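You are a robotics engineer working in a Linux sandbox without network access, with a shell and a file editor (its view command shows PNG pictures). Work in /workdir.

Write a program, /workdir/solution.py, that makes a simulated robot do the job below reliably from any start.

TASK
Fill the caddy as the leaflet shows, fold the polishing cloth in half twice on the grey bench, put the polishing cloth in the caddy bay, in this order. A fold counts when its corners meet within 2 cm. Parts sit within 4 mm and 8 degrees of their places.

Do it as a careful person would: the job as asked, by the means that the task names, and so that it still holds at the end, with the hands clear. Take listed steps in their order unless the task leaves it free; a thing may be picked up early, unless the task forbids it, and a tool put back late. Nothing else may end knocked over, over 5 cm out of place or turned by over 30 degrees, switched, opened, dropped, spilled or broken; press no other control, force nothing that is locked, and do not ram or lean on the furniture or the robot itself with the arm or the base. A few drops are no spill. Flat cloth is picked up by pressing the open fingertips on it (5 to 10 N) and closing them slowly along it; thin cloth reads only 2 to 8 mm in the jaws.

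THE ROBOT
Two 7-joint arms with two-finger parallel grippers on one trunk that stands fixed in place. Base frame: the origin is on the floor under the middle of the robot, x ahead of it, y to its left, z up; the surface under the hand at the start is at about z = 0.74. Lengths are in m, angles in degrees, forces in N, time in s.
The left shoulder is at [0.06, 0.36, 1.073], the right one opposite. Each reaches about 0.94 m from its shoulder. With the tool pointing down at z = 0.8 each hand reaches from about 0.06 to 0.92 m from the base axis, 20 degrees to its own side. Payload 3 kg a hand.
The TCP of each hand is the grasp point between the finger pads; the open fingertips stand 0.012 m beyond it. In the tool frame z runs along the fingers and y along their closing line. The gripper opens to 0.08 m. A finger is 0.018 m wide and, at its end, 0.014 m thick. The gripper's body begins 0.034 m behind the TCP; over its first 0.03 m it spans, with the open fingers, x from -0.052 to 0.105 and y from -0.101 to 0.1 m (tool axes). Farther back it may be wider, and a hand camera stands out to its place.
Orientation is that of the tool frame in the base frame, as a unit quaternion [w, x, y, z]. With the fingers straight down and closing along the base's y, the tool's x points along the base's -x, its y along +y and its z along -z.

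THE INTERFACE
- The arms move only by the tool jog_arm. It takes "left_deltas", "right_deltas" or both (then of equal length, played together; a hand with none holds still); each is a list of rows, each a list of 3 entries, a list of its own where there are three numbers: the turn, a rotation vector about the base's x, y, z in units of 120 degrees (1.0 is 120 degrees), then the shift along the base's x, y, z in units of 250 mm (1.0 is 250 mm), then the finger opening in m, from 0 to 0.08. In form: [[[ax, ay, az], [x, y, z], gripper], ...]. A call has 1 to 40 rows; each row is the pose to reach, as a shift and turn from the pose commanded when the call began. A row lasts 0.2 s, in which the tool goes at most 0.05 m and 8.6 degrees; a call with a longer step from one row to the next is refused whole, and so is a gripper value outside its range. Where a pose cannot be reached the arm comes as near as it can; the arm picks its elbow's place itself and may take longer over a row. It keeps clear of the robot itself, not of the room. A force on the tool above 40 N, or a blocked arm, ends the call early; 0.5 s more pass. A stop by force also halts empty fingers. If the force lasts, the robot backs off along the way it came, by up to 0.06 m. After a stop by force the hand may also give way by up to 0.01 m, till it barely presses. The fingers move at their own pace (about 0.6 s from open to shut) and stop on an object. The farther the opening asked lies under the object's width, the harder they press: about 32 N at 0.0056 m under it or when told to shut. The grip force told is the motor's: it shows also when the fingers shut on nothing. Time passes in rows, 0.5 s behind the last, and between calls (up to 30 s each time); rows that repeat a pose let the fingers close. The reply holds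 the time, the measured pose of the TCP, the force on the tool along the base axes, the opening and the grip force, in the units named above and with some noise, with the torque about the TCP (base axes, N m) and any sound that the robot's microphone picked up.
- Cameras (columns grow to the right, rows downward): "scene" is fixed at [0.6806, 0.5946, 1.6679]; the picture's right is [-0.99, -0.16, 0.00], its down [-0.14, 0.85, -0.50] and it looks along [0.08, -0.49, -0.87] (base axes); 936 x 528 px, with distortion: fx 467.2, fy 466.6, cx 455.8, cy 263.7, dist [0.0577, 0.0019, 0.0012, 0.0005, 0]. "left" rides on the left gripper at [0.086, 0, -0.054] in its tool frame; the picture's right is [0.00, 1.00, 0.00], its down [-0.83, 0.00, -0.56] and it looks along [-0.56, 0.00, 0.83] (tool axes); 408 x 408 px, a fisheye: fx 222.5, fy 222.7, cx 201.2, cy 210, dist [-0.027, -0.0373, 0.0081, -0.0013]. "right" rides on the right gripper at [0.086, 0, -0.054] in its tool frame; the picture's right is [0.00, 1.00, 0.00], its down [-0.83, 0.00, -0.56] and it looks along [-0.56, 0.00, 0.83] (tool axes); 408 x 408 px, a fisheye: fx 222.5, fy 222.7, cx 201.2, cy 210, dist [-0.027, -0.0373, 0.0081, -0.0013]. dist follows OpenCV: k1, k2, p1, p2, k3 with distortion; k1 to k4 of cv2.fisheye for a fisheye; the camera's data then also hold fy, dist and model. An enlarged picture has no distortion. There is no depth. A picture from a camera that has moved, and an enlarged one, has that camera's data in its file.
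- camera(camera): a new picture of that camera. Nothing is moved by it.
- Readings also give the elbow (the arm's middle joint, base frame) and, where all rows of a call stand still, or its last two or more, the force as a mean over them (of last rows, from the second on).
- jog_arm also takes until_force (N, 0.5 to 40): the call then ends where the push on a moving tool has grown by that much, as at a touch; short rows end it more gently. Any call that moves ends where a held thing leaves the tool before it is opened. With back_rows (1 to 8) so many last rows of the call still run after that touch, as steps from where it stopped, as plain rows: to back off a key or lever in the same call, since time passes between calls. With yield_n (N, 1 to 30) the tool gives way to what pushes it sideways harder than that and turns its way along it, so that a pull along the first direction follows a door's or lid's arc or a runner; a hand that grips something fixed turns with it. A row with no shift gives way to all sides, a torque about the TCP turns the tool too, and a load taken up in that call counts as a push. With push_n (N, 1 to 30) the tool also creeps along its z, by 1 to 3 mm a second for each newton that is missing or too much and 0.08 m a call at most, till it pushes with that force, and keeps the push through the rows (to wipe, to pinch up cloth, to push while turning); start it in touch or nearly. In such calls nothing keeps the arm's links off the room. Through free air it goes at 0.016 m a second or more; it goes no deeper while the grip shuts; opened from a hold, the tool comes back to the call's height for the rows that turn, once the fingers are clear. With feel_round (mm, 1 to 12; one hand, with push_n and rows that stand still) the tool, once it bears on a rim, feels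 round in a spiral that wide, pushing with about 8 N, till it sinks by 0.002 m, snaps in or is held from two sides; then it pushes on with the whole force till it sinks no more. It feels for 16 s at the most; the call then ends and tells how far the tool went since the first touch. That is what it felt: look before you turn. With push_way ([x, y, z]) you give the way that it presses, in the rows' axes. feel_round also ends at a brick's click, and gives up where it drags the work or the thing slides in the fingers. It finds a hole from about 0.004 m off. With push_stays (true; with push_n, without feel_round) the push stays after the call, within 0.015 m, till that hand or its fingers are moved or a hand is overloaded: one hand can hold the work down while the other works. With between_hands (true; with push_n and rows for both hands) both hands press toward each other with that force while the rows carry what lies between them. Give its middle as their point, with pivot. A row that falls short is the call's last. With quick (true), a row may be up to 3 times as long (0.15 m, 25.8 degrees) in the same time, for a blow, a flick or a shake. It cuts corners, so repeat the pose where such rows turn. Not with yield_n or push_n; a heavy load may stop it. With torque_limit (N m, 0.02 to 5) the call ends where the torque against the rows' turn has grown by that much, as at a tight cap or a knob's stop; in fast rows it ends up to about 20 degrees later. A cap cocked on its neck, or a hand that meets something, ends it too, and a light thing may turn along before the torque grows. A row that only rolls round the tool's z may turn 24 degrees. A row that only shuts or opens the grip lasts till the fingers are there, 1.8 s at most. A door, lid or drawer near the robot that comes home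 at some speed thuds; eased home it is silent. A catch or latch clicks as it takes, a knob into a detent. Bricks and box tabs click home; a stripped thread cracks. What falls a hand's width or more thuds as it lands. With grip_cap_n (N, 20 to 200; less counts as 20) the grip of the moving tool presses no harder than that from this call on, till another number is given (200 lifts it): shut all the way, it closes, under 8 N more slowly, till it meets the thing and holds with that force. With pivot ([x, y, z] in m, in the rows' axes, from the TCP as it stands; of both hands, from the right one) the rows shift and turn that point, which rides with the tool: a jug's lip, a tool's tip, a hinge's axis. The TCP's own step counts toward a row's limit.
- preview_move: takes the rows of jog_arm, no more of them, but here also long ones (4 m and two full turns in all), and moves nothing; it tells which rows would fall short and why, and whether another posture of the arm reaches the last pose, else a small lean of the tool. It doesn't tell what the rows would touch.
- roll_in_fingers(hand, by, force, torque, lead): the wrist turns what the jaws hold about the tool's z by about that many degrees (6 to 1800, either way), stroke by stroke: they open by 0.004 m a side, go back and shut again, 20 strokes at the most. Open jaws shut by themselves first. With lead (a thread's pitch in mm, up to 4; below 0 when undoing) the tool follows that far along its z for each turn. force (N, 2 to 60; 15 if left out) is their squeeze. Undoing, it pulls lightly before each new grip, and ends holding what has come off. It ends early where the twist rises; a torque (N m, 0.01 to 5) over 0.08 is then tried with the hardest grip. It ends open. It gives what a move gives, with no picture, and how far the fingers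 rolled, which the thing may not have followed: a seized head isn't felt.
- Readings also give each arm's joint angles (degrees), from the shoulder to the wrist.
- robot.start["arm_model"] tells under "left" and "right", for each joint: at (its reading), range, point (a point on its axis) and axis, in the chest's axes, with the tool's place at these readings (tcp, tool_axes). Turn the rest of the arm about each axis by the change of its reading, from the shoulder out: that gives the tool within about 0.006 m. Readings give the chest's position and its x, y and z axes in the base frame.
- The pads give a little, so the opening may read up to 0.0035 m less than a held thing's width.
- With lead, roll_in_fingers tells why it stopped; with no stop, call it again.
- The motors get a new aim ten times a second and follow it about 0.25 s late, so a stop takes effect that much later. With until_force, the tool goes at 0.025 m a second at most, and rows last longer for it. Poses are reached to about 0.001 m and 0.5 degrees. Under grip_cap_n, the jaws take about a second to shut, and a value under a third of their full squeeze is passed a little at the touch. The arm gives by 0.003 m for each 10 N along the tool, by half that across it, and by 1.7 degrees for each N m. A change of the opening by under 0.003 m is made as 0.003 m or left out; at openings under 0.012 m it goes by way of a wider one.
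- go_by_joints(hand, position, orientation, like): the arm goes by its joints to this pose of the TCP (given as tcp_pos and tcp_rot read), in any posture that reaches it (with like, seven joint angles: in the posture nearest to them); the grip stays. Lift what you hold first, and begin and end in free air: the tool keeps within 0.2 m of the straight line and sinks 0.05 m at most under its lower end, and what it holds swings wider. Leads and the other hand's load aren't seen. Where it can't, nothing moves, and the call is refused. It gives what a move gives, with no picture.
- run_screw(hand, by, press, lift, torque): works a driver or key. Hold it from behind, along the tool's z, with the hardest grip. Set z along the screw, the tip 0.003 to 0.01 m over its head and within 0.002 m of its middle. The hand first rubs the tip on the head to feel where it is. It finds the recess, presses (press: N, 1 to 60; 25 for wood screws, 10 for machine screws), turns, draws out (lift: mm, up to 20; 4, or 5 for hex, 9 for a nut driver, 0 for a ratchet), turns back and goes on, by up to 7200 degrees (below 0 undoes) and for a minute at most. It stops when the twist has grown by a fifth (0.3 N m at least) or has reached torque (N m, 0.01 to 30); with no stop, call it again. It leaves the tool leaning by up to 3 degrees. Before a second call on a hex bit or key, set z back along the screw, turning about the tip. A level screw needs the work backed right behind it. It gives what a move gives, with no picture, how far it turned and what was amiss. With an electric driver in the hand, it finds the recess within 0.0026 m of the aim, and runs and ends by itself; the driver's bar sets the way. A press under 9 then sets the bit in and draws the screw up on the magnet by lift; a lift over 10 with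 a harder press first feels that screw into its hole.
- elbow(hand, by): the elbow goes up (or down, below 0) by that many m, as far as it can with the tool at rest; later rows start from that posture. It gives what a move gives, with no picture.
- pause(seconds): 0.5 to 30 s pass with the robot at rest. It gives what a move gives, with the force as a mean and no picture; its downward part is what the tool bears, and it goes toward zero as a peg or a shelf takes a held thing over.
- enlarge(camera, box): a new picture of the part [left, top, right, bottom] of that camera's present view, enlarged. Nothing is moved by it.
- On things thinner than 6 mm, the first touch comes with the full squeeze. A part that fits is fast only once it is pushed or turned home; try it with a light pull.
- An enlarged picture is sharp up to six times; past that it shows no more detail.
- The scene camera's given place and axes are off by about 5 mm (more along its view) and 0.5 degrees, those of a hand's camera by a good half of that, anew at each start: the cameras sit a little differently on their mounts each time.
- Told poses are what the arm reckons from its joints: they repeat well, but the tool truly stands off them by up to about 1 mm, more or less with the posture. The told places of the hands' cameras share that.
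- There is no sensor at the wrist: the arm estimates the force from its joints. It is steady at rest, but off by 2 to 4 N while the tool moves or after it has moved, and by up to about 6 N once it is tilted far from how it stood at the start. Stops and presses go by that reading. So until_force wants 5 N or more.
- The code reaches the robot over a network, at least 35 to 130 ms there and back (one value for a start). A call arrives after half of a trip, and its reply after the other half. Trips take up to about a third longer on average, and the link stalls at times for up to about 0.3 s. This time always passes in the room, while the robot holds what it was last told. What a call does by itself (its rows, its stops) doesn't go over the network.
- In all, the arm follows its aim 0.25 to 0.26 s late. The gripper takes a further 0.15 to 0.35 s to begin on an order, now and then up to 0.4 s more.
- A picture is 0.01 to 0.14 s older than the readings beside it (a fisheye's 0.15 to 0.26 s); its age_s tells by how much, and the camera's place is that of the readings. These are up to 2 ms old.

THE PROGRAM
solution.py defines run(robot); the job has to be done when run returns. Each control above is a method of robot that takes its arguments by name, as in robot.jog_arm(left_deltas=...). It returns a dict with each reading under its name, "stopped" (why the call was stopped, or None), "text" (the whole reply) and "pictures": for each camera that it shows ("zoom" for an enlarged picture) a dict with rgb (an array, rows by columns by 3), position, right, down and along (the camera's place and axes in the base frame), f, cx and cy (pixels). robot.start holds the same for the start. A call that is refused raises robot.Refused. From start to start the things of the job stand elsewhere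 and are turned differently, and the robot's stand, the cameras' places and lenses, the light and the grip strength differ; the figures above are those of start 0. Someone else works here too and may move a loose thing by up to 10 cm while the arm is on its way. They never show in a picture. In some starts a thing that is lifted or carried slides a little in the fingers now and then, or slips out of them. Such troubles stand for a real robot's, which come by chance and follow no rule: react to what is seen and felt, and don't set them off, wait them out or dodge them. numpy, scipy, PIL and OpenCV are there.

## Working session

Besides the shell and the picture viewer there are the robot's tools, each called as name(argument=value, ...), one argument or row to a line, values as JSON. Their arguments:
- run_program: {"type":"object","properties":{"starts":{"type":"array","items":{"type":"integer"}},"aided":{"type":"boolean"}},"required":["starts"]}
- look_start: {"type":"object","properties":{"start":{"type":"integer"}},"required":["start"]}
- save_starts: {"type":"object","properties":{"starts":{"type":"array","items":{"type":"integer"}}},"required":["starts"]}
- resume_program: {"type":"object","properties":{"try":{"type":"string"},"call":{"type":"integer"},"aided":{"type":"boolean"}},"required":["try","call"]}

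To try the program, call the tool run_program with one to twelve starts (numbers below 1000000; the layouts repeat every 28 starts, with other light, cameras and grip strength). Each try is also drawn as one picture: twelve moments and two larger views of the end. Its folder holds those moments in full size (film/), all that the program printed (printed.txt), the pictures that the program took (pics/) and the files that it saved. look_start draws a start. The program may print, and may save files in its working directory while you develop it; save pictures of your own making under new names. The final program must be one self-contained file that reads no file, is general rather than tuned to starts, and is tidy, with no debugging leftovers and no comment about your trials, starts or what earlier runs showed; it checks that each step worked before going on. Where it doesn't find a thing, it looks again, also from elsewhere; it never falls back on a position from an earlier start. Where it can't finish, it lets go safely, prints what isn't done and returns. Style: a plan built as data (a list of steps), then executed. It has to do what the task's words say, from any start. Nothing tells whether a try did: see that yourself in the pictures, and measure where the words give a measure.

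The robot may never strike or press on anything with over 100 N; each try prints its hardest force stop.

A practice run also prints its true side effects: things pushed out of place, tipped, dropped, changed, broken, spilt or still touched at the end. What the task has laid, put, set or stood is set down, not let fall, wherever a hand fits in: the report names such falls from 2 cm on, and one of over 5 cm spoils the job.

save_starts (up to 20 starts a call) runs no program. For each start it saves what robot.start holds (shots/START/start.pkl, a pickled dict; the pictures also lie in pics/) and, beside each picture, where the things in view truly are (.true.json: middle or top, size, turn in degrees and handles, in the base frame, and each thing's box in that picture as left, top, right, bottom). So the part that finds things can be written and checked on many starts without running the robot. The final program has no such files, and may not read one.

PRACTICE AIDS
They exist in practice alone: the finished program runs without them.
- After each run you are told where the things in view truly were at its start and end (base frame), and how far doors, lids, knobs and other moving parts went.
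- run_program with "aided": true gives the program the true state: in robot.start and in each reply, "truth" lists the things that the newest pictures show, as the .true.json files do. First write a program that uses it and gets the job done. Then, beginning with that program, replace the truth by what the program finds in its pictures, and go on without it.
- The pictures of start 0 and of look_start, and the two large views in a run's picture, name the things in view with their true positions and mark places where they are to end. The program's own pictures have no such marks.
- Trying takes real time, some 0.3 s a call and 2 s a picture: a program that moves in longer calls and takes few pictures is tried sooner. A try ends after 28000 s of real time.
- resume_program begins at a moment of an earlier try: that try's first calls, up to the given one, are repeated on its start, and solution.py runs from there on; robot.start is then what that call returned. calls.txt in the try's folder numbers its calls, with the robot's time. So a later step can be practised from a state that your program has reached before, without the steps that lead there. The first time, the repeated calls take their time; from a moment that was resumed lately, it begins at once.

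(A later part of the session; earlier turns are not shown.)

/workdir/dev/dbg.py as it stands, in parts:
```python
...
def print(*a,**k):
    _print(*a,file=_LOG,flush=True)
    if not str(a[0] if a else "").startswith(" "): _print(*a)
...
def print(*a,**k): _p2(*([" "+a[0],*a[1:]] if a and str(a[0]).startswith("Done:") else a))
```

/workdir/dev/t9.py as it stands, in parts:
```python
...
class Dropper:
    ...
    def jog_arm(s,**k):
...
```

```bash
cd /workdir; for s in 1017 1020 1022 1021; do echo "=== $s"; grep -A8 "find_socket" runs/071_start$s/log.txt | grep -v "^--" | cut -c1-230 | sed 's/ey0.*q3 -\?[0-9]*//' | grep -v "== \|camera\|find_caddy\|grip_cap" ; done | head -150
```

```text
=== 1017
   > find_socket pocket spray [0.7855, 0.4122] -> [0.7863, 0.4123] 
   > find_foot pocket spray [0.7855, 0.412, 0.8044] -> [0.7855, 0.4126, 0.8044] TRUE [0.783, 0.412, 0.854] tilt 0 z [0.804, 0.903]
  #65 t=108.6 real=144 n=5 {'until_force': 8} l [0.786, 0.412, 0.8483] F[1.1, 0.3, -1.3] w0.0309  
  #66 t=111.2 real=149 n=10 {'until_force': 6} l [0.7863, 0.4119, 0.8099] F[0.0, 2.1, -1.2] w0.0309  stopped in row 10 (left hand): the force on the tool changed by as much as was asked; the commanded pose now l
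  #67 t=112.3 real=150 n=1  l [0.7863, 0.4118, 0.8098] F[-0.4, 1.8, -1.2] w0.0538  
  #68 t=113.3 real=151 n=2  l [0.7856, 0.412, 0.8749] F[-0.4, -0.9, -1.8] w0.0538  
  #69 t=115.8 real=154 n=10  l [0.6278, 0.3477, 1.0585] F[0.8, -0.7, -2.1] w0.0538  
   > find_socket swab tube [0.7849, 0.3418] -> [0.7878, 0.3406] 
   > find_foot swab tube [0.7846, 0.3426, 0.8042] -> [0.7867, 0.3413, 0.8042] TRUE [0.784, 0.343, 0.84] tilt 0 z [0.804, 0.876]
  #100 t=166.5 real=223 n=5 {'until_force': 8} l [0.7852, 0.3421, 0.8322] F[-0.6, 0.1, -1.6] w0.019  
  #101 t=169.1 real=228 n=10 {'until_force': 6} l [0.7852, 0.3422, 0.7941] F[-0.1, 0.5, -0.1] w0.019  stopped in row 10 (left hand): the force on the tool changed by as much as was asked; the commanded pose now l
  #102 t=170.2 real=231 n=1  l [0.7852, 0.3422, 0.794] F[-0.3, 0.5, -0.5] w0.0429  
  #103 t=171.4 real=232 n=3  l [0.7849, 0.342, 0.8742] F[0.2, -0.7, -2.7] w0.0429  
  #104 t=173.9 real=234 n=10  l [0.6283, 0.3468, 1.0588] F[0.2, 0.1, -2.6] w0.0429  
   > find_socket dusting brush [0.7843, 0.2782] -> [0.7884, 0.2772] 
   > find_foot dusting brush [0.784, 0.2781, 0.8036] -> [0.7858, 0.2782, 0.8036] TRUE [0.783, 0.279, 0.845] tilt 1 z [0.803, 0.887]
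  #135 t=223.5 real=307 n=5 {'until_force': 8} l [0.7871, 0.2769, 0.8364] F[1.2, 0.6, -0.7] w0.0226  
  #136 t=224.6 real=309 n=3  l [0.787, 0.2771, 0.8352] F[0.2, 1.6, -1.7] w0.0226  
  #137 t=225.8 real=310 n=3  l [0.786, 0.2764, 0.8363] F[1.5, 2.4, -0.7] w0.0226  
  #138 t=226.9 real=312 n=3  l [0.787, 0.2766, 0.8349] F[0.5, 0.9, -0.4] w0.0226  
  #139 t=228.7 real=316 n=10 {'until_force': 6} l [0.7868, 0.2778, 0.8162] F[-0.5, -0.1, 0.2] w0.0226  stopped in row 6 (left hand): the force on the tool changed by as much as was asked; the commanded pose now li
  #140 t=230.0 real=319 n=4  l [0.7866, 0.2775, 0.8563] F[-1.6, 0.1, -1.9] w0.0226  
   > find_socket dusting brush [0.7884, 0.2772] -> [0.7885, 0.2771] 
   > find_foot dusting brush [0.788, 0.2775, 0.8026] -> [0.7882, 0.2773, 0.8026] TRUE [0.785, 0.278, 0.844] tilt 0 z [0.802, 0.886]
  #142 t=231.8 real=323 n=5 {'until_force': 8} l [0.7866, 0.2776, 0.8359] F[0.5, -0.7, -1.0] w0.0226  
  #143 t=234.3 real=326 n=10 {'until_force': 6} l [0.7869, 0.2774, 0.7976] F[0.6, 1.2, -0.7] w0.0226  stopped in row 10 (left hand): the force on the tool changed by as much as was asked; the commanded pose now l
  #144 t=235.5 real=328 n=1  l [0.7869, 0.2773, 0.7976] F[-0.1, 1.1, -0.8] w0.0455  
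  #145 t=236.4 real=329 n=2  l [0.7871, 0.2773, 0.8751] F[1.9, -0.4, -1.5] w0.0455  
  #146 t=239.0 real=331 n=10  l [0.6291, 0.3479, 1.0588] F[0.4, 1.3, -2.4] w0.0455  
=== 1020
   > find_socket pocket spray [0.6808, 0.4696] -> [0.6819, 0.469] 
   > find_foot pocket spray [0.6806, 0.4701, 0.8037] -> [0.6806, 0.4705, 0.8037] TRUE [0.681, 0.47, 0.851] tilt 0 z [0.801, 0.9]
  #81 t=133.5 real=181 n=5 {'until_force': 8} l [0.6827, 0.4689, 0.8485] F[0.1, -0.7, 0.3] w0.0307  
  #82 t=134.6 real=183 n=3  l [0.683, 0.468, 0.8481] F[0.1, -0.5, -0.4] w0.0307  
  #83 t=135.9 real=184 n=3  l [0.6817, 0.4686, 0.848] F[1.0, -0.8, -0.5] w0.0307  
  #84 t=137.2 real=186 n=3  l [0.6826, 0.4689, 0.8477] F[0.5, -1.1, -0.6] w0.0307  
  #85 t=139.7 real=190 n=10 {'until_force': 6} l [0.6827, 0.4695, 0.8124] F[-0.1, -0.7, 1.5] w0.0307  stopped in row 10 (left hand): the force on the tool changed by as much as was asked; the commanded pose now l
  #86 t=141.0 real=192 n=1  l [0.6826, 0.4694, 0.8124] F[-0.5, -1.1, 1.6] w0.0538  
  #87 t=142.0 real=193 n=2  l [0.6828, 0.4686, 0.8743] F[0.1, -0.6, 0.2] w0.0538  
   > find_socket swab tube [0.6818, 0.3988] -> [0.6844, 0.3982] 
   > find_foot swab tube [0.6813, 0.398, 0.8038] -> [0.682, 0.3983, 0.8038] TRUE [0.681, 0.4, 0.838] tilt 1 z [0.802, 0.874]
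  #119 t=195.9 real=270 n=5 {'until_force': 8} l [0.6844, 0.3977, 0.8321] F[0.4, -0.5, 0.9] w0.0189  
  #120 t=197.0 real=272 n=3  l [0.6844, 0.3977, 0.8321] F[0.3, -0.4, 0.9] w0.0189  
  #121 t=198.2 real=274 n=3  l [0.6834, 0.3972, 0.8322] F[1.2, -0.2, 0.4] w0.0189  
  #122 t=199.4 real=276 n=3  l [0.684, 0.3985, 0.832] F[0.3, -0.6, 0.8] w0.0189  
  #123 t=201.9 real=281 n=10 {'until_force': 6} l [0.6841, 0.398, 0.7961] F[-1.1, -0.4, 1.0] w0.0189  stopped in row 10 (left hand): the force on the tool changed by as much as was asked; the commanded pose now l
  #124 t=203.1 real=283 n=1  l [0.6838, 0.3975, 0.7958] F[-2.6, -1.7, 0.7] w0.0426  
  #125 t=204.0 real=285 n=2  l [0.6839, 0.3986, 0.874] F[-0.5, -0.7, 0.2] w0.0429  
   > find_socket swab tube [0.6838, 0.4016] -> [0.6871, 0.4006] 
   > find_foot swab tube [0.6827, 0.4021, 0.8042] -> [0.6852, 0.4011, 0.8042] TRUE [0.683, 0.403, 0.841] tilt 0 z [0.804, 0.877]
  #230 t=389.7 real=590 n=5 {'until_force': 8} l [0.6844, 0.4016, 0.8331] F[-0.6, -0.5, 2.1] w0.0192  
  #231 t=390.9 real=592 n=3  l [0.6843, 0.4022, 0.8328] F[0.0, -0.6, 1.6] w0.0192  
  #232 t=392.7 real=596 n=10 {'until_force': 6} l [0.6847, 0.4032, 0.814] F[0.2, -1.8, 1.2] w0.0192  stopped in row 6 (left hand): the force on the tool changed by as much as was asked; the commanded pose now li
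  #233 t=394.1 real=599 n=4  l [0.6846, 0.4028, 0.8537] F[-0.4, -0.5, 0.5] w0.0192  
   > find_socket swab tube [0.6871, 0.4006] -> [0.6866, 0.4008] 
   > find_foot swab tube [0.6875, 0.4011, 0.8031] -> [0.6872, 0.4012, 0.8031] TRUE [0.685, 0.403, 0.839] tilt 0 z [0.803, 0.875]
  #235 t=395.9 real=603 n=5 {'until_force': 8} l [0.6838, 0.4022, 0.8326] F[0.8, -0.8, 1.1] w0.0192  
  #236 t=397.0 real=605 n=3  l [0.6836, 0.4022, 0.8325] F[0.8, -0.7, 1.1] w0.0192  
  #237 t=398.2 real=606 n=3  l [0.6849, 0.4027, 0.8325] F[0.2, -0.1, 0.5] w0.0192  
  #238 t=399.4 real=608 n=3  l [0.6838, 0.4024, 0.8325] F[0.4, -0.5, 1.4] w0.0192  
  #239 t=401.1 real=611 n=10 {'until_force': 6} l [0.6844, 0.4024, 0.8133] F[1.2, -0.4, 1.3] w0.0192  stopped in row 6 (left hand): the force on the tool changed by as much as was asked; the commanded pose now li
  #240 t=402.5 real=614 n=4  l [0.6839, 0.4024, 0.8534] F[0.9, -0.8, 1.1] w0.0192  
   > find_socket swab tube [0.6866, 0.4008] -> [0.687, 0.4012] 
   > find_foot swab tube [0.6865, 0.4008, 0.8028] -> [0.6867, 0.4007, 0.8028] TRUE [0.685, 0.403, 0.839] tilt 0 z [0.803, 0.875]
  #242 t=404.3 real=617 n=5 {'until_force': 8} l [0.6841, 0.4026, 0.8328] F[1.0, -0.2, 1.4] w0.0192  
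  #243 t=405.4 real=619 n=3  l [0.6846, 0.4039, 0.8327] F[0.9, -1.0, 1.1] w0.0192  
  #244 t=406.6 real=621 n=3  l [0.684, 0.4025, 0.8329] F[0.6, -0.9, 1.7] w0.0192  
  #245 t=407.7 real=623 n=3  l [0.684, 0.4025, 0.8329] F[0.6, -0.9, 1.6] w0.0192  
  #246 t=409.5 real=626 n=10 {'until_force': 6} l [0.685, 0.4024, 0.8133] F[-0.4, -0.6, 0.4] w0.0192  stopped in row 6 (left hand): the force on the tool changed by as much as was asked; the commanded pose now li
  #247 t=410.9 real=628 n=4  l [0.6846, 0.4026, 0.8533] F[0.4, -0.5, 0.0] w0.0192  
   > find_socket swab tube [0.687, 0.4012] -> [0.6866, 0.4012] 
   > find_foot swab tube [0.6874, 0.4009, 0.8027] -> [0.6874, 0.4009, 0.8027] TRUE [0.685, 0.403, 0.839] tilt 0 z [0.803, 0.875]
  #249 t=412.6 real=632 n=5 {'until_force': 8} l [0.6852, 0.4029, 0.8329] F[0.3, -0.8, 0.7] w0.0192  
  #250 t=414.4 real=635 n=10 {'until_force': 6} l [0.6853, 0.4023, 0.8129] F[0.9, -1.5, 0.3] w0.0192  stopped in row 6 (left hand): the force on the tool changed by as much as was asked; the commanded pose now li
  #251 t=415.8 real=637 n=4  l [0.685, 0.4029, 0.8537] F[0.5, -1.2, 1.1] w0.0192  
   > find_socket swab tube [0.6866, 0.4012] -> [0.6873, 0.4012] 
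   > find_foot swab tube [0.6878, 0.4012, 0.8031] -> [0.6876, 0.4015, 0.8031] TRUE [0.686, 0.404, 0.839] tilt 0 z [0.803, 0.875]
  #253 t=417.6 real=641 n=5 {'until_force': 8} l [0.6856, 0.4038, 0.8323] F[0.4, -0.7, 0.6] w0.0192  
  #254 t=419.3 real=644 n=10 {'until_force': 6} l [0.6857, 0.4037, 0.8145] F[0.8, 0.4, 0.9] w0.0192  stopped in row 6 (left hand): the force on the tool changed by as much as was asked; the commanded pose now li
  #255 t=420.6 real=647 n=4  l [0.6855, 0.4036, 0.8544] F[0.0, -0.7, 0.2] w0.0192  
   > find_socket swab tube [0.6873, 0.4012] -> [0.6874, 0.4013] 
   > find_foot swab tube [0.6881, 0.4022, 0.8038] -> [0.6879, 0.4021, 0.8038] TRUE [0.686, 0.404, 0.84] tilt 0 z [0.804, 0.876]
  #257 t=422.4 real=650 n=5 {'until_force': 8} l [0.685, 0.4044, 0.8328] F[-0.2, -1.2, 2.6] w0.0192  
  #258 t=423.6 real=652 n=3  l [0.6841, 0.404, 0.8329] F[0.6, -1.3, 2.1] w0.0192  
  #259 t=425.3 real=655 n=10 {'until_force': 6} l [0.6838, 0.4042, 0.8143] F[1.0, -0.1, 1.2] w0.0192  stopped in row 6 (left hand): the force on the tool changed by as much as was asked; the commanded pose now li
  #260 t=426.7 real=657 n=4  l [0.6835, 0.4041, 0.8547] F[0.7, -1.1, 0.4] w0.0192  
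   > find_socket swab tube [0.6874, 0.4013] -> [0.6873, 0.401] 
   > find_foot swab tube [0.6859, 0.4026, 0.8041] -> [0.6863, 0.4026, 0.8041] TRUE [0.684, 0.405, 0.84] tilt 0 z [0.804, 0.876]
  #262 t=428.4 real=661 n=5 {'until_force': 8} l [0.6834, 0.4027, 0.8319] F[1.0, -1.1, 1.1] w0.0192  
  #263 t=429.6 real=663 n=3  l [0.6834, 0.4026, 0.8332] F[1.1, -1.5, 1.6] w0.0192  
  #264 t=430.8 real=664 n=3  l [0.6832, 0.4026, 0.8318] F[1.1, -1.4, 2.5] w0.0192  
  #265 t=432.4 real=667 n=10 {'until_force': 6} l [0.6827, 0.4027, 0.8142] F[0.4, -0.4, 0.7] w0.0192  stopped in row 6 (left hand): the force on the tool changed by as much as was asked; the commanded pose now li
  #266 t=433.8 real=669 n=4  l [0.6826, 0.4026, 0.8541] F[0.6, -1.4, 0.8] w0.0192  
   > find_socket swab tube [0.6873, 0.401] -> [0.6868, 0.4007] 
   > find_foot swab tube [0.6854, 0.4011, 0.8035] -> [0.6855, 0.4006, 0.8035] TRUE [0.683, 0.403, 0.84] tilt 0 z [0.804, 0.876]
  #268 t=435.6 real=673 n=5 {'until_force': 8} l [0.6831, 0.4015, 0.8328] F[-0.4, 0.0, 0.7] w0.0192  
  #269 t=437.3 real=677 n=10 {'until_force': 6} l [0.6834, 0.4009, 0.8141] F[0.5, -0.9, 0.9] w0.0192  stopped in row 6 (left hand): the force on the tool changed by as much as was asked; the commanded pose now li
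  #270 t=438.7 real=679 n=4  l [0.6832, 0.401, 0.8542] F[1.1, -0.5, 0.6] w0.0192  
   > find_socket swab tube [0.6868, 0.4007] -> [0.6867, 0.4008] 
   > find_foot swab tube [0.6861, 0.399, 0.8036] -> [0.6859, 0.3991, 0.8036] TRUE [0.684, 0.401, 0.84] tilt 0 z [0.804, 0.876]
  #272 t=440.5 real=683 n=5 {'until_force': 8} l [0.6847, 0.4015, 0.8328] F[0.2, -0.5, 2.6] w0.0192  
  #273 t=443.1 real=688 n=10 {'until_force': 6} l [0.6851, 0.4019, 0.7944] F[-0.7, -0.9, 1.3] w0.0192  stopped in row 10 (left hand): the force on the tool changed by as much as was asked; the commanded pose now l
  #274 t=444.2 real=689 n=1  l [0.6851, 0.4019, 0.7944] F[-0.3, -0.8, 0.9] w0.0432  
  #275 t=445.4 real=690 n=3  l [0.6845, 0.4016, 0.8741] F[0.2, 0.3, 0.4] w0.0432  
  #276 t=448.0 real=693 n=10  l [0.5273, 0.4036, 1.0587] F[0.7, -0.8, 0.5] w0.0432  
   > find_socket dusting brush [0.6849, 0.3376] -> [0.6895, 0.3373] 
   > find_foot dusting brush [0.6843, 0.337, 0.8033] -> [0.6858, 0.3371, 0.8033] TRUE [0.684, 0.338, 0.845] tilt 0 z [0.803, 0.886]
  #308 t=498.8 real=769 n=5 {'until_force': 8} l [0.6884, 0.3373, 0.8358] F[0.7, 0.5, 1.7] w0.0224  
  #309 t=501.4 real=774 n=10 {'until_force': 6} l [0.6883, 0.337, 0.7977] F[0.9, -0.5, 2.3] w0.0224  stopped in row 10 (left hand): the force on the tool changed by as much as was asked; the commanded pose now l
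  #310 t=502.5 real=776 n=1  l [0.6882, 0.337, 0.7976] F[1.0, -1.1, 2.1] w0.0464  
  #311 t=503.5 real=777 n=2  l [0.6887, 0.3376, 0.8742] F[0.5, -0.8, 1.0] w0.0464  
  #312 t=506.1 real=780 n=10  l [0.5276, 0.404, 1.0586] F[0.0, -0.9, 0.1] w0.0464  
=== 1022
   > find_socket pocket spray [0.5732, 0.4157] -> [0.5747, 0.4156] 
   > find_foot pocket spray [0.5735, 0.4161, 0.8041] -> [0.5747, 0.4163, 0.8041] TRUE [0.573, 0.417, 0.853] tilt 1 z [0.804, 0.902]
  #80 t=133.0 real=178 n=5 {'until_force': 8} l [0.5732, 0.4158, 0.8479] F[0.7, 0.9, 0.3] w0.0308  
  #81 t=135.6 real=182 n=10 {'until_force': 6} l [0.5741, 0.415, 0.8099] F[-0.1, 0.3, 2.5] w0.0308  stopped in row 10 (left hand): the force on the tool changed by as much as was asked; the commanded pose now l
  #82 t=136.7 real=183 n=1  l [0.5734, 0.4157, 0.8101] F[-1.0, 0.5, 1.8] w0.054  
  #83 t=137.7 real=184 n=2  l [0.5723, 0.4156, 0.875] F[0.2, 0.6, 0.9] w0.054  
  #84 t=139.9 real=186 n=8  l [0.6155, 0.4761, 1.0593] F[0.2, 0.7, 0.9] w0.054  
   > find_socket swab tube [0.5769, 0.4856] -> [0.5779, 0.4849] 
   > find_foot swab tube [0.5761, 0.4849, 0.804] -> [0.5771, 0.4865, 0.804] TRUE [0.576, 0.485, 0.84] tilt 0 z [0.804, 0.876]
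  #160 t=283.6 real=391 n=5 {'until_force': 8} l [0.5773, 0.4833, 0.8326] F[-1.3, 0.3, 2.3] w0.0192  
  #161 t=284.8 real=392 n=3  l [0.5766, 0.4841, 0.8324] F[-1.3, -0.5, 2.2] w0.0192  
  #162 t=285.9 real=395 n=3  l [0.5773, 0.4834, 0.8325] F[-1.9, -1.0, 1.7] w0.0192  
  #163 t=287.1 real=397 n=3  l [0.5764, 0.4834, 0.8323] F[-1.4, -0.5, 0.5] w0.0192  
  #164 t=288.8 real=400 n=10 {'until_force': 6} l [0.5761, 0.4834, 0.8141] F[-0.2, -0.5, 0.8] w0.0192  stopped in row 6 (left hand): the force on the tool changed by as much as was asked; the commanded pose now li
  #165 t=290.2 real=402 n=4  l [0.5762, 0.4833, 0.8542] F[-0.1, 0.3, 0.6] w0.0192  
   > find_socket swab tube [0.5779, 0.4849] -> [0.5786, 0.4858] 
   > find_foot swab tube [0.5773, 0.4849, 0.8037] -> [0.5772, 0.4853, 0.8037] TRUE [0.576, 0.484, 0.84] tilt 0 z [0.804, 0.876]
  #167 t=291.9 real=406 n=5 {'until_force': 8} l [0.5779, 0.4842, 0.8325] F[-0.2, -1.0, 1.2] w0.0192  
  #168 t=293.1 real=408 n=3  l [0.5773, 0.4837, 0.8326] F[0.0, -1.2, 1.5] w0.0192  
  #169 t=294.3 real=410 n=3  l [0.5773, 0.4837, 0.8326] F[0.0, -1.3, 1.5] w0.0192  
  #170 t=295.5 real=412 n=3  l [0.5781, 0.4844, 0.8325] F[0.0, -1.2, 1.8] w0.0192  
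  #171 t=298.1 real=417 n=10 {'until_force': 6} l [0.5784, 0.4844, 0.7944] F[-0.9, 0.2, 1.1] w0.0192  stopped in row 10 (left hand): the force on the tool changed by as much as was asked; the commanded pose now l
  #172 t=299.2 real=419 n=1  l [0.5784, 0.4844, 0.7943] F[-0.9, 0.2, 1.2] w0.0432  
  #173 t=300.4 real=420 n=3  l [0.5772, 0.4841, 0.8738] F[-0.5, 0.0, -0.2] w0.0432  
   > find_socket dusting brush [0.5806, 0.5495] -> [0.5821, 0.5496] 
   > find_foot dusting brush [0.5797, 0.5489, 0.8043] -> [0.5796, 0.55, 0.8043] TRUE [0.578, 0.549, 0.846] tilt 0 z [0.804, 0.887]
  #217 t=385.5 real=545 n=5 {'until_force': 8} l [0.5818, 0.5486, 0.8358] F[-0.9, 1.0, 1.4] w0.0224  
  #218 t=386.7 real=547 n=3  l [0.5825, 0.5486, 0.8359] F[-0.6, 0.7, 1.8] w0.0224  
  #219 t=387.9 real=548 n=3  l [0.5825, 0.5486, 0.8359] F[-0.6, 0.8, 1.8] w0.0224  
  #220 t=389.0 real=550 n=3  l [0.582, 0.5479, 0.837] F[-0.2, 0.3, 2.0] w0.0224  
  #221 t=391.7 real=554 n=10 {'until_force': 6} l [0.5823, 0.549, 0.7982] F[-0.6, 0.8, 1.7] w0.0224  stopped in row 10 (left hand): the force on the tool changed by as much as was asked; the commanded pose now l
  #222 t=392.8 real=556 n=1  l [0.5817, 0.5482, 0.7981] F[-0.3, -0.6, 1.5] w0.0464  
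  #223 t=393.8 real=557 n=2  l [0.5819, 0.5484, 0.8739] F[0.9, 0.3, 0.4] w0.0464  
=== 1021
   > find_socket pocket spray [0.8379, 0.2252] -> [0.8391, 0.2263] 
   > find_foot pocket spray [0.8377, 0.2255, 0.8047] -> [0.8385, 0.2265, 0.8047] TRUE [0.837, 0.225, 0.854] tilt 0 z [0.804, 0.903]
```

```bash
cd /workdir; grep -n "==\|Trouble\|find_part\|Done" runs/071_start1020/log.txt | cut -c1-250
```

```text
38: Done: measure the bench's edge and the hand cameras
39: == seat at call 34 real 73 pocket spray
45:   > find_part pocket spray  -> {'foot': '[0.5889, -0.2252, 0.74]', 'axis': '[0.0, 0.0, 1.0]', 'sunk': '0.0000'} TRUE [0.588, -0.225, 0.789] tilt 0 z [0.74, 0.838]
46:   > find_part swab tube  -> {'foot': '[0.6853, -0.2156, 0.74]', 'axis': '[0.0, 0.0, 1.0]', 'sunk': '0.0000'} TRUE [0.684, -0.216, 0.776] tilt 0 z [0.74, 0.812]
47:   > find_part dusting brush  -> {'foot': '[0.4794, -0.2185, 0.74]', 'axis': '[0.0, 0.0, 1.0]', 'sunk': '0.0000'} TRUE [0.479, -0.218, 0.781] tilt 0 z [0.74, 0.823]
56:Trouble (stand the pocket spray in its socket): stopped in row 3 (right hand): the held thing left the tool; the commanded pose is now the measured one
58: == seat at call 46 real 100 pocket spray
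70:   > find_part pocket spray  -> {'foot': '[0.589, -0.2169, 0.74]', 'axis': '[0.0, 0.0, 1.0]', 'sunk': '0.0000'} TRUE [0.588, -0.217, 0.789] tilt 0 z [0.74, 0.838]
71:   > find_part swab tube  -> {'foot': '[0.6859, -0.2154, 0.74]', 'axis': '[0.0, 0.0, 1.0]', 'sunk': '0.0000'} TRUE [0.684, -0.216, 0.776] tilt 0 z [0.74, 0.812]
86:   > find_part pocket spray  -> {'foot': '[0.4595, -0.0009, 0.74]', 'axis': '[0.0, 0.0, 1.0]', 'sunk': '0.0000'} TRUE [0.46, 0.0, 0.789] tilt 0 z [0.74, 0.838]
87:   > find_part swab tube  -> {'foot': '[0.6849, -0.2158, 0.74]', 'axis': '[0.0, 0.0, 1.0]', 'sunk': '0.0000'} TRUE [0.684, -0.216, 0.776] tilt 0 z [0.74, 0.812]
88:   > find_part dusting brush  -> {'foot': '[0.4784, -0.2201, 0.74]', 'axis': '[0.0, 0.0, 1.0]', 'sunk': '0.0000'} TRUE [0.479, -0.218, 0.781] tilt 0 z [0.74, 0.823]
89: == insert at call 67 real 146 pocket spray
120: Done: stand the pocket spray in its socket
121: == seat at call 91 real 203 swab tube
124:   > find_part swab tube  -> {'foot': '[0.6847, -0.2154, 0.74]', 'axis': '[0.0, 0.0, 1.0]', 'sunk': '0.0000'} TRUE [0.684, -0.216, 0.776] tilt 0 z [0.74, 0.812]
140:   > find_part swab tube  -> {'foot': '[0.4584, -0.0007, 0.74]', 'axis': '[0.0, 0.0, 1.0]', 'sunk': '0.0000'} TRUE [0.459, -0.002, 0.776] tilt 0 z [0.74, 0.812]
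141:   > find_part dusting brush  -> {'foot': '[0.4784, -0.2198, 0.74]', 'axis': '[0.0, 0.0, 1.0]', 'sunk': '0.0000'} TRUE [0.479, -0.218, 0.781] tilt 0 z [0.74, 0.823]
142: == insert at call 107 real 240 swab tube
181:   > find_part dusting brush  -> {'foot': '[0.4784, -0.2201, 0.74]', 'axis': '[0.0, 0.0, 1.0]', 'sunk': '0.0000'} TRUE [0.479, -0.218, 0.781] tilt 0 z [0.74, 0.823]
186:   > find_part dusting brush  -> {'foot': '[0.4787, -0.2182, 0.74]', 'axis': '[0.0, 0.0, 1.0]', 'sunk': '0.0000'} TRUE [0.479, -0.218, 0.781] tilt 0 z [0.74, 0.823]
192:   > find_part dusting brush  -> {'foot': '[0.4803, -0.2187, 0.74]', 'axis': '[0.0, 0.0, 1.0]', 'sunk': '0.0000'} TRUE [0.479, -0.218, 0.781] tilt 0 z [0.74, 0.823]
196:   > find_part dusting brush  -> {'foot': '[0.4777, -0.2193, 0.74]', 'axis': '[0.0, 0.0, 1.0]', 'sunk': '0.0000'} TRUE [0.479, -0.218, 0.781] tilt 0 z [0.74, 0.823]
202:   > find_part dusting brush  -> {'foot': '[0.4787, -0.2076, 0.752]', 'axis': '[-0.1045, -0.9945, 0.0]', 'sunk': '0.0000'} TRUE [0.479, -0.218, 0.781] tilt 0 z [0.74, 0.823]
203:Trouble (stand the swab tube in its socket): the swab tube is not in sight
205: == seat at call 155 real 372 swab tube
217:   > find_part dusting brush  -> {'foot': '[0.4792, -0.2184, 0.74]', 'axis': '[0.0, 0.0, 1.0]', 'sunk': '0.0000'} TRUE [0.479, -0.218, 0.781] tilt 0 z [0.74, 0.823]
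222:   > find_part dusting brush  -> {'foot': '[0.4803, -0.2194, 0.74]', 'axis': '[0.0, 0.0, 1.0]', 'sunk': '0.0000'} TRUE [0.479, -0.218, 0.781] tilt 0 z [0.74, 0.823]
226:   > find_part dusting brush  -> {'foot': '[0.4775, -0.2195, 0.74]', 'axis': '[0.0, 0.0, 1.0]', 'sunk': '0.0000'} TRUE [0.479, -0.218, 0.781] tilt 0 z [0.74, 0.823]
232:   > find_part dusting brush  -> {'foot': '[0.4788, -0.206, 0.752]', 'axis': '[-0.1045, -0.9945, 0.0]', 'sunk': '0.0000'} TRUE [0.479, -0.218, 0.781] tilt 0 z [0.74, 0.823]
233:Trouble (stand the swab tube in its socket): the swab tube is not in sight
235: == seat at call 176 real 436 swab tube
247:   > find_part dusting brush  -> {'foot': '[0.4791, -0.2184, 0.74]', 'axis': '[0.0, 0.0, 1.0]', 'sunk': '0.0000'} TRUE [0.479, -0.218, 0.781] tilt 0 z [0.74, 0.823]
252:   > find_part dusting brush  -> {'foot': '[0.4802, -0.219, 0.74]', 'axis': '[0.0, 0.0, 1.0]', 'sunk': '0.0000'} TRUE [0.479, -0.218, 0.781] tilt 0 z [0.74, 0.823]
256:   > find_part swab tube  -> {'foot': '[0.524, 0.2512, 0.7505]', 'axis': '[-0.809, -0.5878, 0.0]', 'sunk': '0.0000'} TRUE [0.496, 0.227, 0.75] tilt 89 z [0.736, 0.765]
257:   > find_part dusting brush  -> {'foot': '[0.4776, -0.2188, 0.74]', 'axis': '[0.0, 0.0, 1.0]', 'sunk': '0.0000'} TRUE [0.479, -0.218, 0.781] tilt 0 z [0.74, 0.823]
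261:   > find_part swab tube  -> {'foot': '[0.5254, 0.2484, 0.7505]', 'axis': '[-0.809, -0.5878, 0.0]', 'sunk': '0.0000'} TRUE [0.496, 0.227, 0.75] tilt 89 z [0.736, 0.765]
265:   > find_part swab tube  -> {'foot': '[0.5245, 0.2489, 0.7505]', 'axis': '[-0.809, -0.5878, 0.0]', 'sunk': '0.0000'} TRUE [0.496, 0.227, 0.75] tilt 89 z [0.736, 0.765]
266:   > find_part swab tube  -> {'foot': '[0.5245, 0.2489, 0.7505]', 'axis': '[-0.809, -0.5878, 0.0]', 'sunk': '0.0000'} TRUE [0.496, 0.227, 0.75] tilt 89 z [0.736, 0.765]
267: == take_lying at call 197 real 492 swab tube
289:   > find_part swab tube  -> {'foot': '[0.4224, 0.001, 0.74]', 'axis': '[0.0, 0.0, 1.0]', 'sunk': '0.0000'} TRUE [0.423, 0.0, 0.776] tilt 0 z [0.74, 0.812]
290:   > find_part dusting brush  -> {'foot': '[0.4787, -0.2196, 0.74]', 'axis': '[0.0, 0.0, 1.0]', 'sunk': '0.0000'} TRUE [0.479, -0.218, 0.781] tilt 0 z [0.74, 0.823]
291: == insert at call 218 real 559 swab tube
375: Done: stand the swab tube in its socket
376: == seat at call 279 real 701 dusting brush
379:   > find_part dusting brush  -> {'foot': '[0.4798, -0.2177, 0.74]', 'axis': '[0.0, 0.0, 1.0]', 'sunk': '0.0000'} TRUE [0.479, -0.218, 0.781] tilt 0 z [0.74, 0.823]
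395:   > find_part dusting brush  -> {'foot': '[0.4598, -0.0012, 0.74]', 'axis': '[0.0, 0.0, 1.0]', 'sunk': '0.0000'} TRUE [0.46, -0.001, 0.781] tilt 0 z [0.74, 0.823]
396: == insert at call 295 real 735 dusting brush
423: Done: stand the dusting brush in its socket
```

```bash
cd /workdir; sed -n 142,204p runs/071_start1020/log.txt | cut -c1-330 | sed 's/ey0.*q3 -\?[0-9]*//'; ls runs/071_start1020/pics | tr '\n' ' '
```

```text
 == insert at call 107 real 240 swab tube
  #108 t=176.9 real=242 n=6  l [0.4864, 0.2209, 1.0012] F[0.1, -0.4, 0.6] w0.0538  
  #109 t=179.3 real=245 n=9  l [0.5246, 0.4022, 1.0585] F[-0.3, -0.5, 1.4] w0.0538  
  #110 camera {'camera': 'left'}
   > find_caddy   -> {'centre': '[0.5837, 0.4024]', 'yaw': '-89.5000'} TRUE [0.586, 0.401, 0.752] -89.0
  #111 t=184.4 real=253 n=15  l [0.4582, -0.0013, 0.8647] F[-1.0, -0.6, 1.0] w0.0566  
  #112 camera {'camera': 'left'}
   > find_again swab tube  -> {'foot': '[0.4591, -0.0012, 0.74]', 'axis': '[0.0, 0.0, 1.0]', 'sunk': '0.0000'} TRUE [0.459, -0.002, 0.776] tilt 0 z [0.74, 0.812]
  #113 t=185.3 real=255 n=1  l [0.4591, -0.0023, 0.8317] F[0.0, -0.9, 1.1] w0.0566  
  #114 t=187.6 real=257 n=9 {'until_force': 8} l [0.4588, -0.0022, 0.7901] F[0.8, -0.3, 1.4] w0.0566  
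  #115 t=189.2 real=259 n=1 {'grip_cap_n': 40} l [0.4588, -0.0022, 0.7901] F[0.7, -0.2, 1.3] w0.0192  
  #116 t=190.3 real=261 n=3  l [0.4591, -0.0012, 0.9042] F[0.5, -1.0, 0.9] w0.0192  
  #117 t=194.1 real=265 n=16  l [0.6816, 0.3978, 0.8539] F[-0.4, -0.3, 0.3] w0.0189  
  #118 enlarge {'camera': 'left', 'box': [139, 147, 259, 267]}
   > find_socket swab tube [0.6818, 0.3988] -> [0.6844, 0.3982] 
   > find_foot swab tube [0.6813, 0.398, 0.8038] -> [0.682, 0.3983, 0.8038] TRUE [0.681, 0.4, 0.838] tilt 1 z [0.802, 0.874]
  #119 t=195.9 real=270 n=5 {'until_force': 8} l [0.6844, 0.3977, 0.8321] F[0.4, -0.5, 0.9] w0.0189  
  #120 t=197.0 real=272 n=3  l [0.6844, 0.3977, 0.8321] F[0.3, -0.4, 0.9] w0.0189  
  #121 t=198.2 real=274 n=3  l [0.6834, 0.3972, 0.8322] F[1.2, -0.2, 0.4] w0.0189  
  #122 t=199.4 real=276 n=3  l [0.684, 0.3985, 0.832] F[0.3, -0.6, 0.8] w0.0189  
  #123 t=201.9 real=281 n=10 {'until_force': 6} l [0.6841, 0.398, 0.7961] F[-1.1, -0.4, 1.0] w0.0189  stopped in row 10 (left hand): the force on the tool changed by as much as was asked; the commanded pose now l
  #124 t=203.1 real=283 n=1  l [0.6838, 0.3975, 0.7958] F[-2.6, -1.7, 0.7] w0.0426  
  #125 t=204.0 real=285 n=2  l [0.6839, 0.3986, 0.874] F[-0.5, -0.7, 0.2] w0.0429  
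  #126 t=206.6 real=289 n=10  l [0.5251, 0.4027, 1.0585] F[0.6, -1.0, 0.0] w0.0429  
  #127 camera {'camera': 'left'}
   > find_caddy   -> {'centre': '[0.5857, 0.4044]', 'yaw': '-89.0000'} TRUE [0.588, 0.403, 0.752] -89.0
  #128 t=210.3 real=297 n=8  l [0.6592, 0.3999, 0.9323] F[-1.5, -1.9, 0.3] w0.0429  
  #129 camera {'camera': 'left'}
   > find_again swab tube  -> None TRUE [0.661, 0.411, 0.917] tilt 13 z [0.879, 0.955]
  #130 t=213.1 real=302 n=11  l [0.6665, 0.4197, 0.9333] F[-1.4, -1.6, 0.9] w0.0429  
  #131 camera {'camera': 'left'}
   > find_again swab tube  -> None TRUE [0.676, 0.426, 0.918] tilt 13 z [0.88, 0.956]
  #132 t=215.0 real=306 n=6  l [0.6648, 0.4036, 0.9333] F[0.4, -1.0, 1.1] w0.0429  
  #133 t=217.4 real=309 n=9  l [0.6633, 0.3882, 0.9328] F[0.2, -0.6, 1.3] w0.0429  
  #134 camera {'camera': 'left'}
   > find_again swab tube  -> None TRUE [0.66, 0.399, 0.918] tilt 13 z [0.879, 0.956]
  #135 t=219.6 real=313 n=8  l [0.5545, 0.2131, 0.9385] F[0.9, -1.2, 0.4] w0.0429  
  #136 t=222.4 real=317 n=11  l [0.4454, 0.0397, 0.944] F[0.9, -0.8, 2.0] w0.0429  
  #137 camera {'camera': 'left'}
   > find_part dusting brush  -> {'foot': '[0.4784, -0.2201, 0.74]', 'axis': '[0.0, 0.0, 1.0]', 'sunk': '0.0000'} TRUE [0.479, -0.218, 0.781] tilt 0 z [0.74, 0.823]
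  #138 t=225.2 real=324 n=6  l [0.4828, 0.1854, 0.9723] F[0.3, -0.8, 0.8] w0.08  
  #139 t=227.2 real=327 n=7  l [0.52, 0.3305, 1.0] F[-0.3, -1.0, -0.2] w0.08  
  #140 t=230.0 real=330 n=11  r [0.5102, -0.1794, 0.9865] F[0.4, -0.3, 0.7] w0.08 ey-0.31 q3 44 
  #141 camera {'camera': 'right'}
   > find_part dusting brush  -> {'foot': '[0.4787, -0.2182, 0.74]', 'axis': '[0.0, 0.0, 1.0]', 'sunk': '0.0000'} TRUE [0.479, -0.218, 0.781] tilt 0 z [0.74, 0.823]
  #142 joints right [22.0, 20.0, 0.0, 110.0, 0.0, 50.0, 67.0] -> [21.0, -5.7, 3.8, 140.3, -19.4, 41.9, 83.7] [0.5108, -0.1795, 0.9865] 
  #143 t=235.2 real=338 n=10  r [0.5707, -0.2709, 1.0026] F[1.2, 1.1, 0.9] w0.08 ey-0.35 q3 -8 
  #144 camera {'camera': 'right'}
  #145 t=238.0 real=344 n=9  r [0.4371, -0.0842, 0.9861] F[0.6, 0.3, 0.1] w0.08 ey-0.34 q3 6 
  #146 camera {'camera': 'right'}
   > find_part dusting brush  -> {'foot': '[0.4803, -0.2187, 0.74]', 'axis': '[0.0, 0.0, 1.0]', 'sunk': '0.0000'} TRUE [0.479, -0.218, 0.781] tilt 0 z [0.74, 0.823]
  #147 t=240.8 real=348 n=8  r [0.5197, -0.3305, 0.9997] F[0.4, 0.3, 0.6] w0.08 ey-0.37 q3 -15 
  #148 t=243.1 real=351 n=9  l [0.4377, 0.1341, 0.9857] F[1.3, 0.5, 1.0] w0.08  
  #149 camera {'camera': 'left'}
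   > find_part dusting brush  -> {'foot': '[0.4777, -0.2193, 0.74]', 'axis': '[0.0, 0.0, 1.0]', 'sunk': '0.0000'} TRUE [0.479, -0.218, 0.781] tilt 0 z [0.74, 0.823]
  #150 t=247.1 real=358 n=11  l [0.4845, 0.3249, 1.0026] F[-0.8, 0.0, 0.8] w0.08  
  #151 camera {'camera': 'left'}
  #152 t=249.5 real=362 n=5  l [0.5551, 0.2924, 1.0106] F[0.4, -1.7, 1.0] w0.08  
  #153 t=251.6 real=367 n=8  l [0.6245, 0.2615, 1.0191] F[-0.7, 0.1, 1.0] w0.08  
  #154 camera {'camera': 'left'}
   > find_part dusting brush  -> {'foot': '[0.4787, -0.2076, 0.752]', 'axis': '[-0.1045, -0.9945, 0.0]', 'sunk': '0.0000'} TRUE [0.479, -0.218, 0.781] tilt 0 z [0.74, 0.823]
Trouble (stand the swab tube in its socket): the swab tube is not in sight
  #155 t=254.3 real=372 n=7  l [0.5195, 0.3302, 0.9996] F[0.0, -0.6, 0.8] w0.08  
000_left.json 000_left.png 000_right.json 000_right.png 000_scene.json 000_scene.png 003_right.json 003_right.png 006_right.json 006_right.png 008_right.json 008_right.png 012_right.json 012_right.png 014_right.json 014_right.png 018_right.json 018_right.png 026_left.json 026_left.png 028_left.json 028_left.png 032_left.json 032_left.png 034_left.json 034_left.png 038_left.json 038_left.png 044_left.json 044_left.png 047_right.json 047_right.png 051_right.json 051_right.png 059_left.json 059_left.png 062_left.json 062_left.png 064_left.json 064_left.png 066_right.json 066_right.png 069_right.json 069_right.png 083_left.json 083_left.png 088_left.json 088_left.png 091_left.json 091_left.png 099_zoom.json 099_zoom.png 110_left.json 110_left.png 113_left.json 113_left.png 115_right.json 115_right.png 117_right.json 117_right.png 131_left.json 131_left.png 135_left.json 135_left.png 137_left.json 137_left.png 144_zoom.json 144_zoom.png 154_left.json 154_left.png 157_left.json 157_left.png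 159_left.json 159_left.png 162_left.json 162_left.png 166_left.json 166_left.png 170_right.json 170_right.png 174_right.json 174_right.png 176_right.json 176_right.png 179_left.json 179_left.png 181_left.json 181_left.png 185_left.json 185_left.png 188_left.json 188_left.png 190_left.json 190_left.png 192_left.json 192_left.png 195_right.json 195_right.png 197_right.json 197_right.png 199_right.json 199_right.png 202_left.json 202_left.png 205_left.json 205_left.png 208_left.json 208_left.png 211_left.json 211_left.png 213_left.json 213_left.png 216_left.json 216_left.png 218_right.json 218_right.png 220_right.json 220_right.png 222_right.json 222_right.png 225_left.json 225_left.png 229_left.json 229_left.png 232_left.json 232_left.png 255_left.json 255_left.png 259_left.json 259_left.png 261_left.json 261_left.png 267_zoom.json 267_zoom.png 273_zoom.json 273_zoom.png 280_zoom.json 280_zoom.png 287_zoom.json 287_zoom.png 292_zoom.json 292_zoom.png 296_zoom.json 296_zoom.png 301_zoom.json 301_zoom.png 307_zoom.json 307_zoom.png 312_zoom.json 312_zoom.png 318_left.json 318_left.png 320_left.json 320_left.png 322_right.json 322_right.png 324_right.json 324_right.png 337_left.json 337_left.png 340_left.json 340_left.png 343_left.json 343_left.png 350_zoom.json 350_zoom.png 356_left.json 356_left.png 358_left.json 358_left.png 
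```

```bash
cd /workdir; cat /tmp/mont.py; python3 /tmp/mont.py runs/071_start1020 /tmp/m.png 4 400 144 154 157 159 2>&1 | tail -3
```

```text
import sys,cv2,numpy as np,glob
run,out,cols,size=sys.argv[1],sys.argv[2],int(sys.argv[3]),int(sys.argv[4])
ims=[]
for n in sys.argv[5:]:
    f=glob.glob(f"/workdir/runs/{run}/pics/{int(n):03d}_*.png")[0]
    im=cv2.resize(cv2.imread(f),(size,size),interpolation=cv2.INTER_AREA); cv2.putText(im,n,(5,20),0,0.7,(0,255,255),2); ims.append(im)
while len(ims)%cols: ims.append(np.zeros_like(ims[0]))
cv2.imwrite(out,np.vstack([np.hstack(ims[i:i+cols]) for i in range(0,len(ims),cols)]))
    f=glob.glob(f"/workdir/runs/{run}/pics/{int(n):03d}_*.png")[0]
      ~~~~~~~~~~~~~~~~~~~~~~~~~~~~~~~~~~~~~~~~~~~~~~~~~~~~~~~~~^^^
IndexError: list index out of range
```

```bash
cd /workdir; python3 /tmp/mont.py 071_start1020 /tmp/m.png 4 400 144 154 157 159 2>&1 | tail -3
```

```text
(no output)
```

View /tmp/m.png

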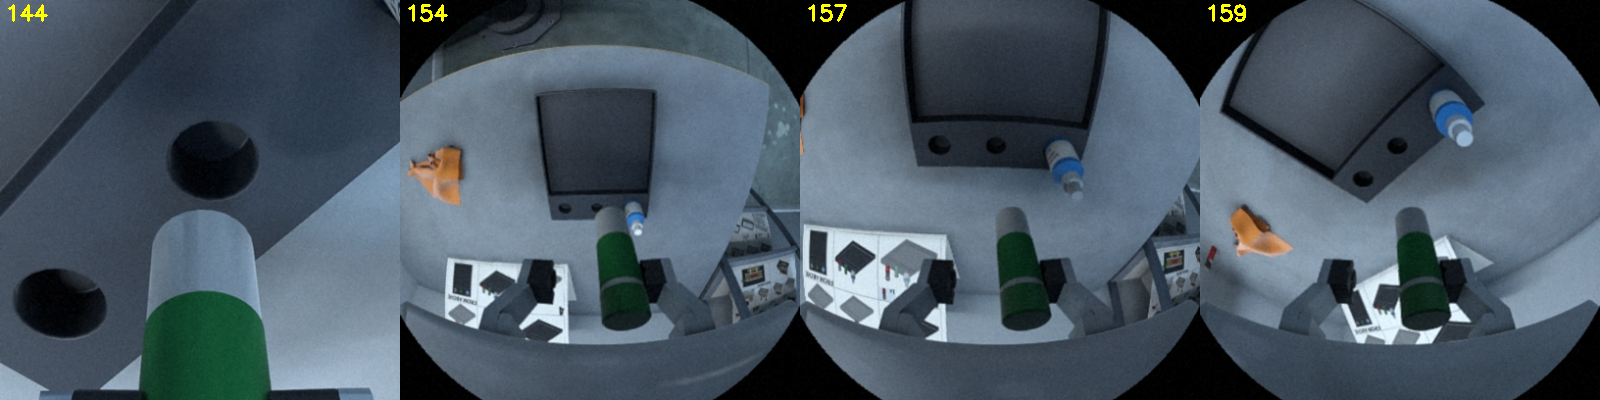

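```bash
cd /workdir; sed -n 120,128p runs/071_start1020/calls.txt | cut -c1-200; cat > solution.py <<'P'
import numpy as np
def run(robot):
    def show(tag,r):
        t={x["name"]:x for x in r.get("truth") or []}
        print(tag,r["t"],r["left_tcp_pos"],r["left_force"],r["left_grip_width"],[(k,t[k]["centre"],t[k]["tilt"]) for k in ("swab tube","care caddy") if k in t])
    def row(dz,g,**k): return robot.jog_arm(left_deltas=[[[0,0,0],[0,0,dz/0.25],g]],**k)
    show("before",robot.enlarge(camera="left",box=[130,200,290,360]))
    for g in (0.026,0.034,0.043):
        row(0,g); show(f"open {g}",robot.enlarge(camera="left",box=[130,200,290,360]))
    row(0.012,0.043); show("up",robot.enlarge(camera="left",box=[130,200,290,360]))
    row(0.04,0.043); show("up",robot.enlarge(camera="left",box=[130,200,290,360]))
P
```

```text
120 197.0 s jog_arm
121 198.2 s jog_arm
122 199.4 s jog_arm
123 201.9 s jog_arm
124 203.1 s jog_arm
125 204.0 s jog_arm
126 206.6 s jog_arm
127 206.6 s camera
128 210.3 s jog_arm
```

resume_program(
  try="071_start1020",
  call=123,
  aided=true,
)

```text
start 1020: the program crashed; ended at 202 s after 1 calls; force stops 0; side effects: cc swabs is still touched; picture: runs/072_start1020/film.png
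truly, at the start (base frame, m): care caddy middle [0.586, 0.401, 0.752], turned -89.0 degrees; pocket spray middle [0.588, -0.225, 0.789], turned -90.0 degrees; swab tube middle [0.684, -0.216, 0.776], turned -70.0 degrees; dusting brush middle [0.479, -0.218, 0.781], turned -70.0 degrees; polishing cloth middle [0.591, 0.036, 0.755], its own corners [[0.623, 0.102, 0.746], [0.56, 0.059, 0.741], [0.549, -0.083, 0.741], [0.695, 0.063, 0.741]], 25% lying open; grey bench top [0.788, 0.125, 0.74], turned -90.0 degrees; caddy bay top [0.558, 0.401, 0.744], turned -89.0 degrees; care caddy leaflet middle [0.989, 0.118, 0.873], turned -87.0 degrees
truly, at the end (base frame, m): care caddy middle [0.586, 0.401, 0.752], turned -89.0 degrees; pocket spray middle [0.682, 0.47, 0.793], turned -2.0 degrees; swab tube middle [0.684, 0.4, 0.78], turned -42.0 degrees; dusting brush middle [0.479, -0.218, 0.781], turned -70.0 degrees; polishing cloth middle [0.591, 0.036, 0.755], its own corners [[0.623, 0.102, 0.746], [0.56, 0.059, 0.741], [0.549, -0.083, 0.741], [0.695, 0.063, 0.741]], 25% lying open; grey bench top [0.788, 0.125, 0.74], turned -90.0 degrees; caddy bay top [0.558, 0.401, 0.744], turned -89.0 degrees; care caddy leaflet middle [0.989, 0.118, 0.873], turned -87.0 degrees
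Traceback (most recent call last):
  File "solution.py", line 7, in run
    show("before",robot.enlarge(camera="left",box=[130,200,290,360]))
    ~~~~^^^^^^^^^^^^^^^^^^^^^^^^^^^^^^^^^^^^^^^^^^^^^^^^^^^^^^^^^^^^^
  File "solution.py", line 5, in show
    print(tag,r["t"],r["left_tcp_pos"],r["left_force"],r["left_grip_width"],[(k,t[k]["centre"],t[k]["tilt"]) for k in ("swab tube","care caddy") if k in t])
              ~^^^^^
KeyError: 't'
```

```bash
cd /workdir; sed -i 's/print(tag,r\["t"\],r\["left_tcp_pos"\],r\["left_force"\],r\["left_grip_width"\],/print(tag,LAST[0].get("left_tcp_pos"),LAST[0].get("left_force"),LAST[0].get("left_grip_width"),/; s/def row(dz,g,\*\*k): return robot.jog_arm(\(.*\))$/def row(dz,g,**k): LAST[0]=robot.jog_arm(\1)/; 1a LAST=[{}]' solution.py; cat solution.py
```

```text
import numpy as np
LAST=[{}]
def run(robot):
    def show(tag,r):
        t={x["name"]:x for x in r.get("truth") or []}
        print(tag,LAST[0].get("left_tcp_pos"),LAST[0].get("left_force"),LAST[0].get("left_grip_width"),[(k,t[k]["centre"],t[k]["tilt"]) for k in ("swab tube","care caddy") if k in t])
    def row(dz,g,**k): LAST[0]=robot.jog_arm(left_deltas=[[[0,0,0],[0,0,dz/0.25],g]],**k)
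    show("before",robot.enlarge(camera="left",box=[130,200,290,360]))
    for g in (0.026,0.034,0.043):
        row(0,g); show(f"open {g}",robot.enlarge(camera="left",box=[130,200,290,360]))
    row(0.012,0.043); show("up",robot.enlarge(camera="left",box=[130,200,290,360]))
    row(0.04,0.043); show("up",robot.enlarge(camera="left",box=[130,200,290,360]))
```

resume_program(
  try="071_start1020",
  call=123,
  aided=true,
)

```text
start 1020: the program ran to its end; ended at 208 s after 11 calls; force stops 0; side effects: cc swabs is still touched; picture: runs/073_start1020/film.png
truly, at the start (base frame, m): care caddy middle [0.586, 0.401, 0.752], turned -89.0 degrees; pocket spray middle [0.588, -0.225, 0.789], turned -90.0 degrees; swab tube middle [0.684, -0.216, 0.776], turned -70.0 degrees; dusting brush middle [0.479, -0.218, 0.781], turned -70.0 degrees; polishing cloth middle [0.591, 0.036, 0.755], its own corners [[0.623, 0.102, 0.746], [0.56, 0.059, 0.741], [0.549, -0.083, 0.741], [0.695, 0.063, 0.741]], 25% lying open; grey bench top [0.788, 0.125, 0.74], turned -90.0 degrees; caddy bay top [0.558, 0.401, 0.744], turned -89.0 degrees; care caddy leaflet middle [0.989, 0.118, 0.873], turned -87.0 degrees
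truly, at the end (base frame, m): care caddy middle [0.588, 0.403, 0.752], turned -89.0 degrees; pocket spray middle [0.684, 0.473, 0.793], turned -1.0 degrees; swab tube middle [0.692, 0.407, 0.832], turned -41.0 degrees; dusting brush middle [0.479, -0.218, 0.781], turned -70.0 degrees; polishing cloth middle [0.591, 0.036, 0.755], its own corners [[0.623, 0.102, 0.746], [0.56, 0.059, 0.741], [0.549, -0.083, 0.741], [0.695, 0.063, 0.741]], 25% lying open; grey bench top [0.788, 0.125, 0.74], turned -90.0 degrees; caddy bay top [0.56, 0.402, 0.744], turned -89.0 degrees; care caddy leaflet middle [0.989, 0.118, 0.873], turned -87.0 degrees
before None None None [('swab tube', [0.684, 0.4, 0.78], 1), ('care caddy', [0.586, 0.401, 0.752], 0)]
open 0.026 [0.6843, 0.398, 0.796] [-1.0, -0.5, 0.7] 0.0259 [('swab tube', [0.685, 0.401, 0.781], 5), ('care caddy', [0.586, 0.401, 0.752], 0)]
open 0.034 [0.6843, 0.3978, 0.7959] [-1.1, -1.0, 0.9] 0.0339 [('swab tube', [0.687, 0.402, 0.782], 10), ('care caddy', [0.586, 0.401, 0.752], 0)]
open 0.043 [0.684, 0.3975, 0.7957] [-1.9, -2.0, 0.4] 0.0426 [('swab tube', [0.689, 0.405, 0.782], 11), ('care caddy', [0.588, 0.403, 0.752], 0)]
up [0.684, 0.3982, 0.8073] [0.1, -0.9, 1.5] 0.0429 [('swab tube', [0.69, 0.406, 0.793], 8), ('care caddy', [0.588, 0.403, 0.752], 0)]
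up [0.6842, 0.3984, 0.8468] [0.0, -0.5, 0.1] 0.0429 [('swab tube', [0.692, 0.407, 0.832], 3), ('care caddy', [0.588, 0.403, 0.752], 0)]
```

```bash
cd /workdir; ls runs/073_start1020/pics | grep zoom.png | tail -6 | cut -c1-3 | xargs python3 /tmp/mont.py 073_start1020 /tmp/m.png 3 450
```

```text
(no output)
```

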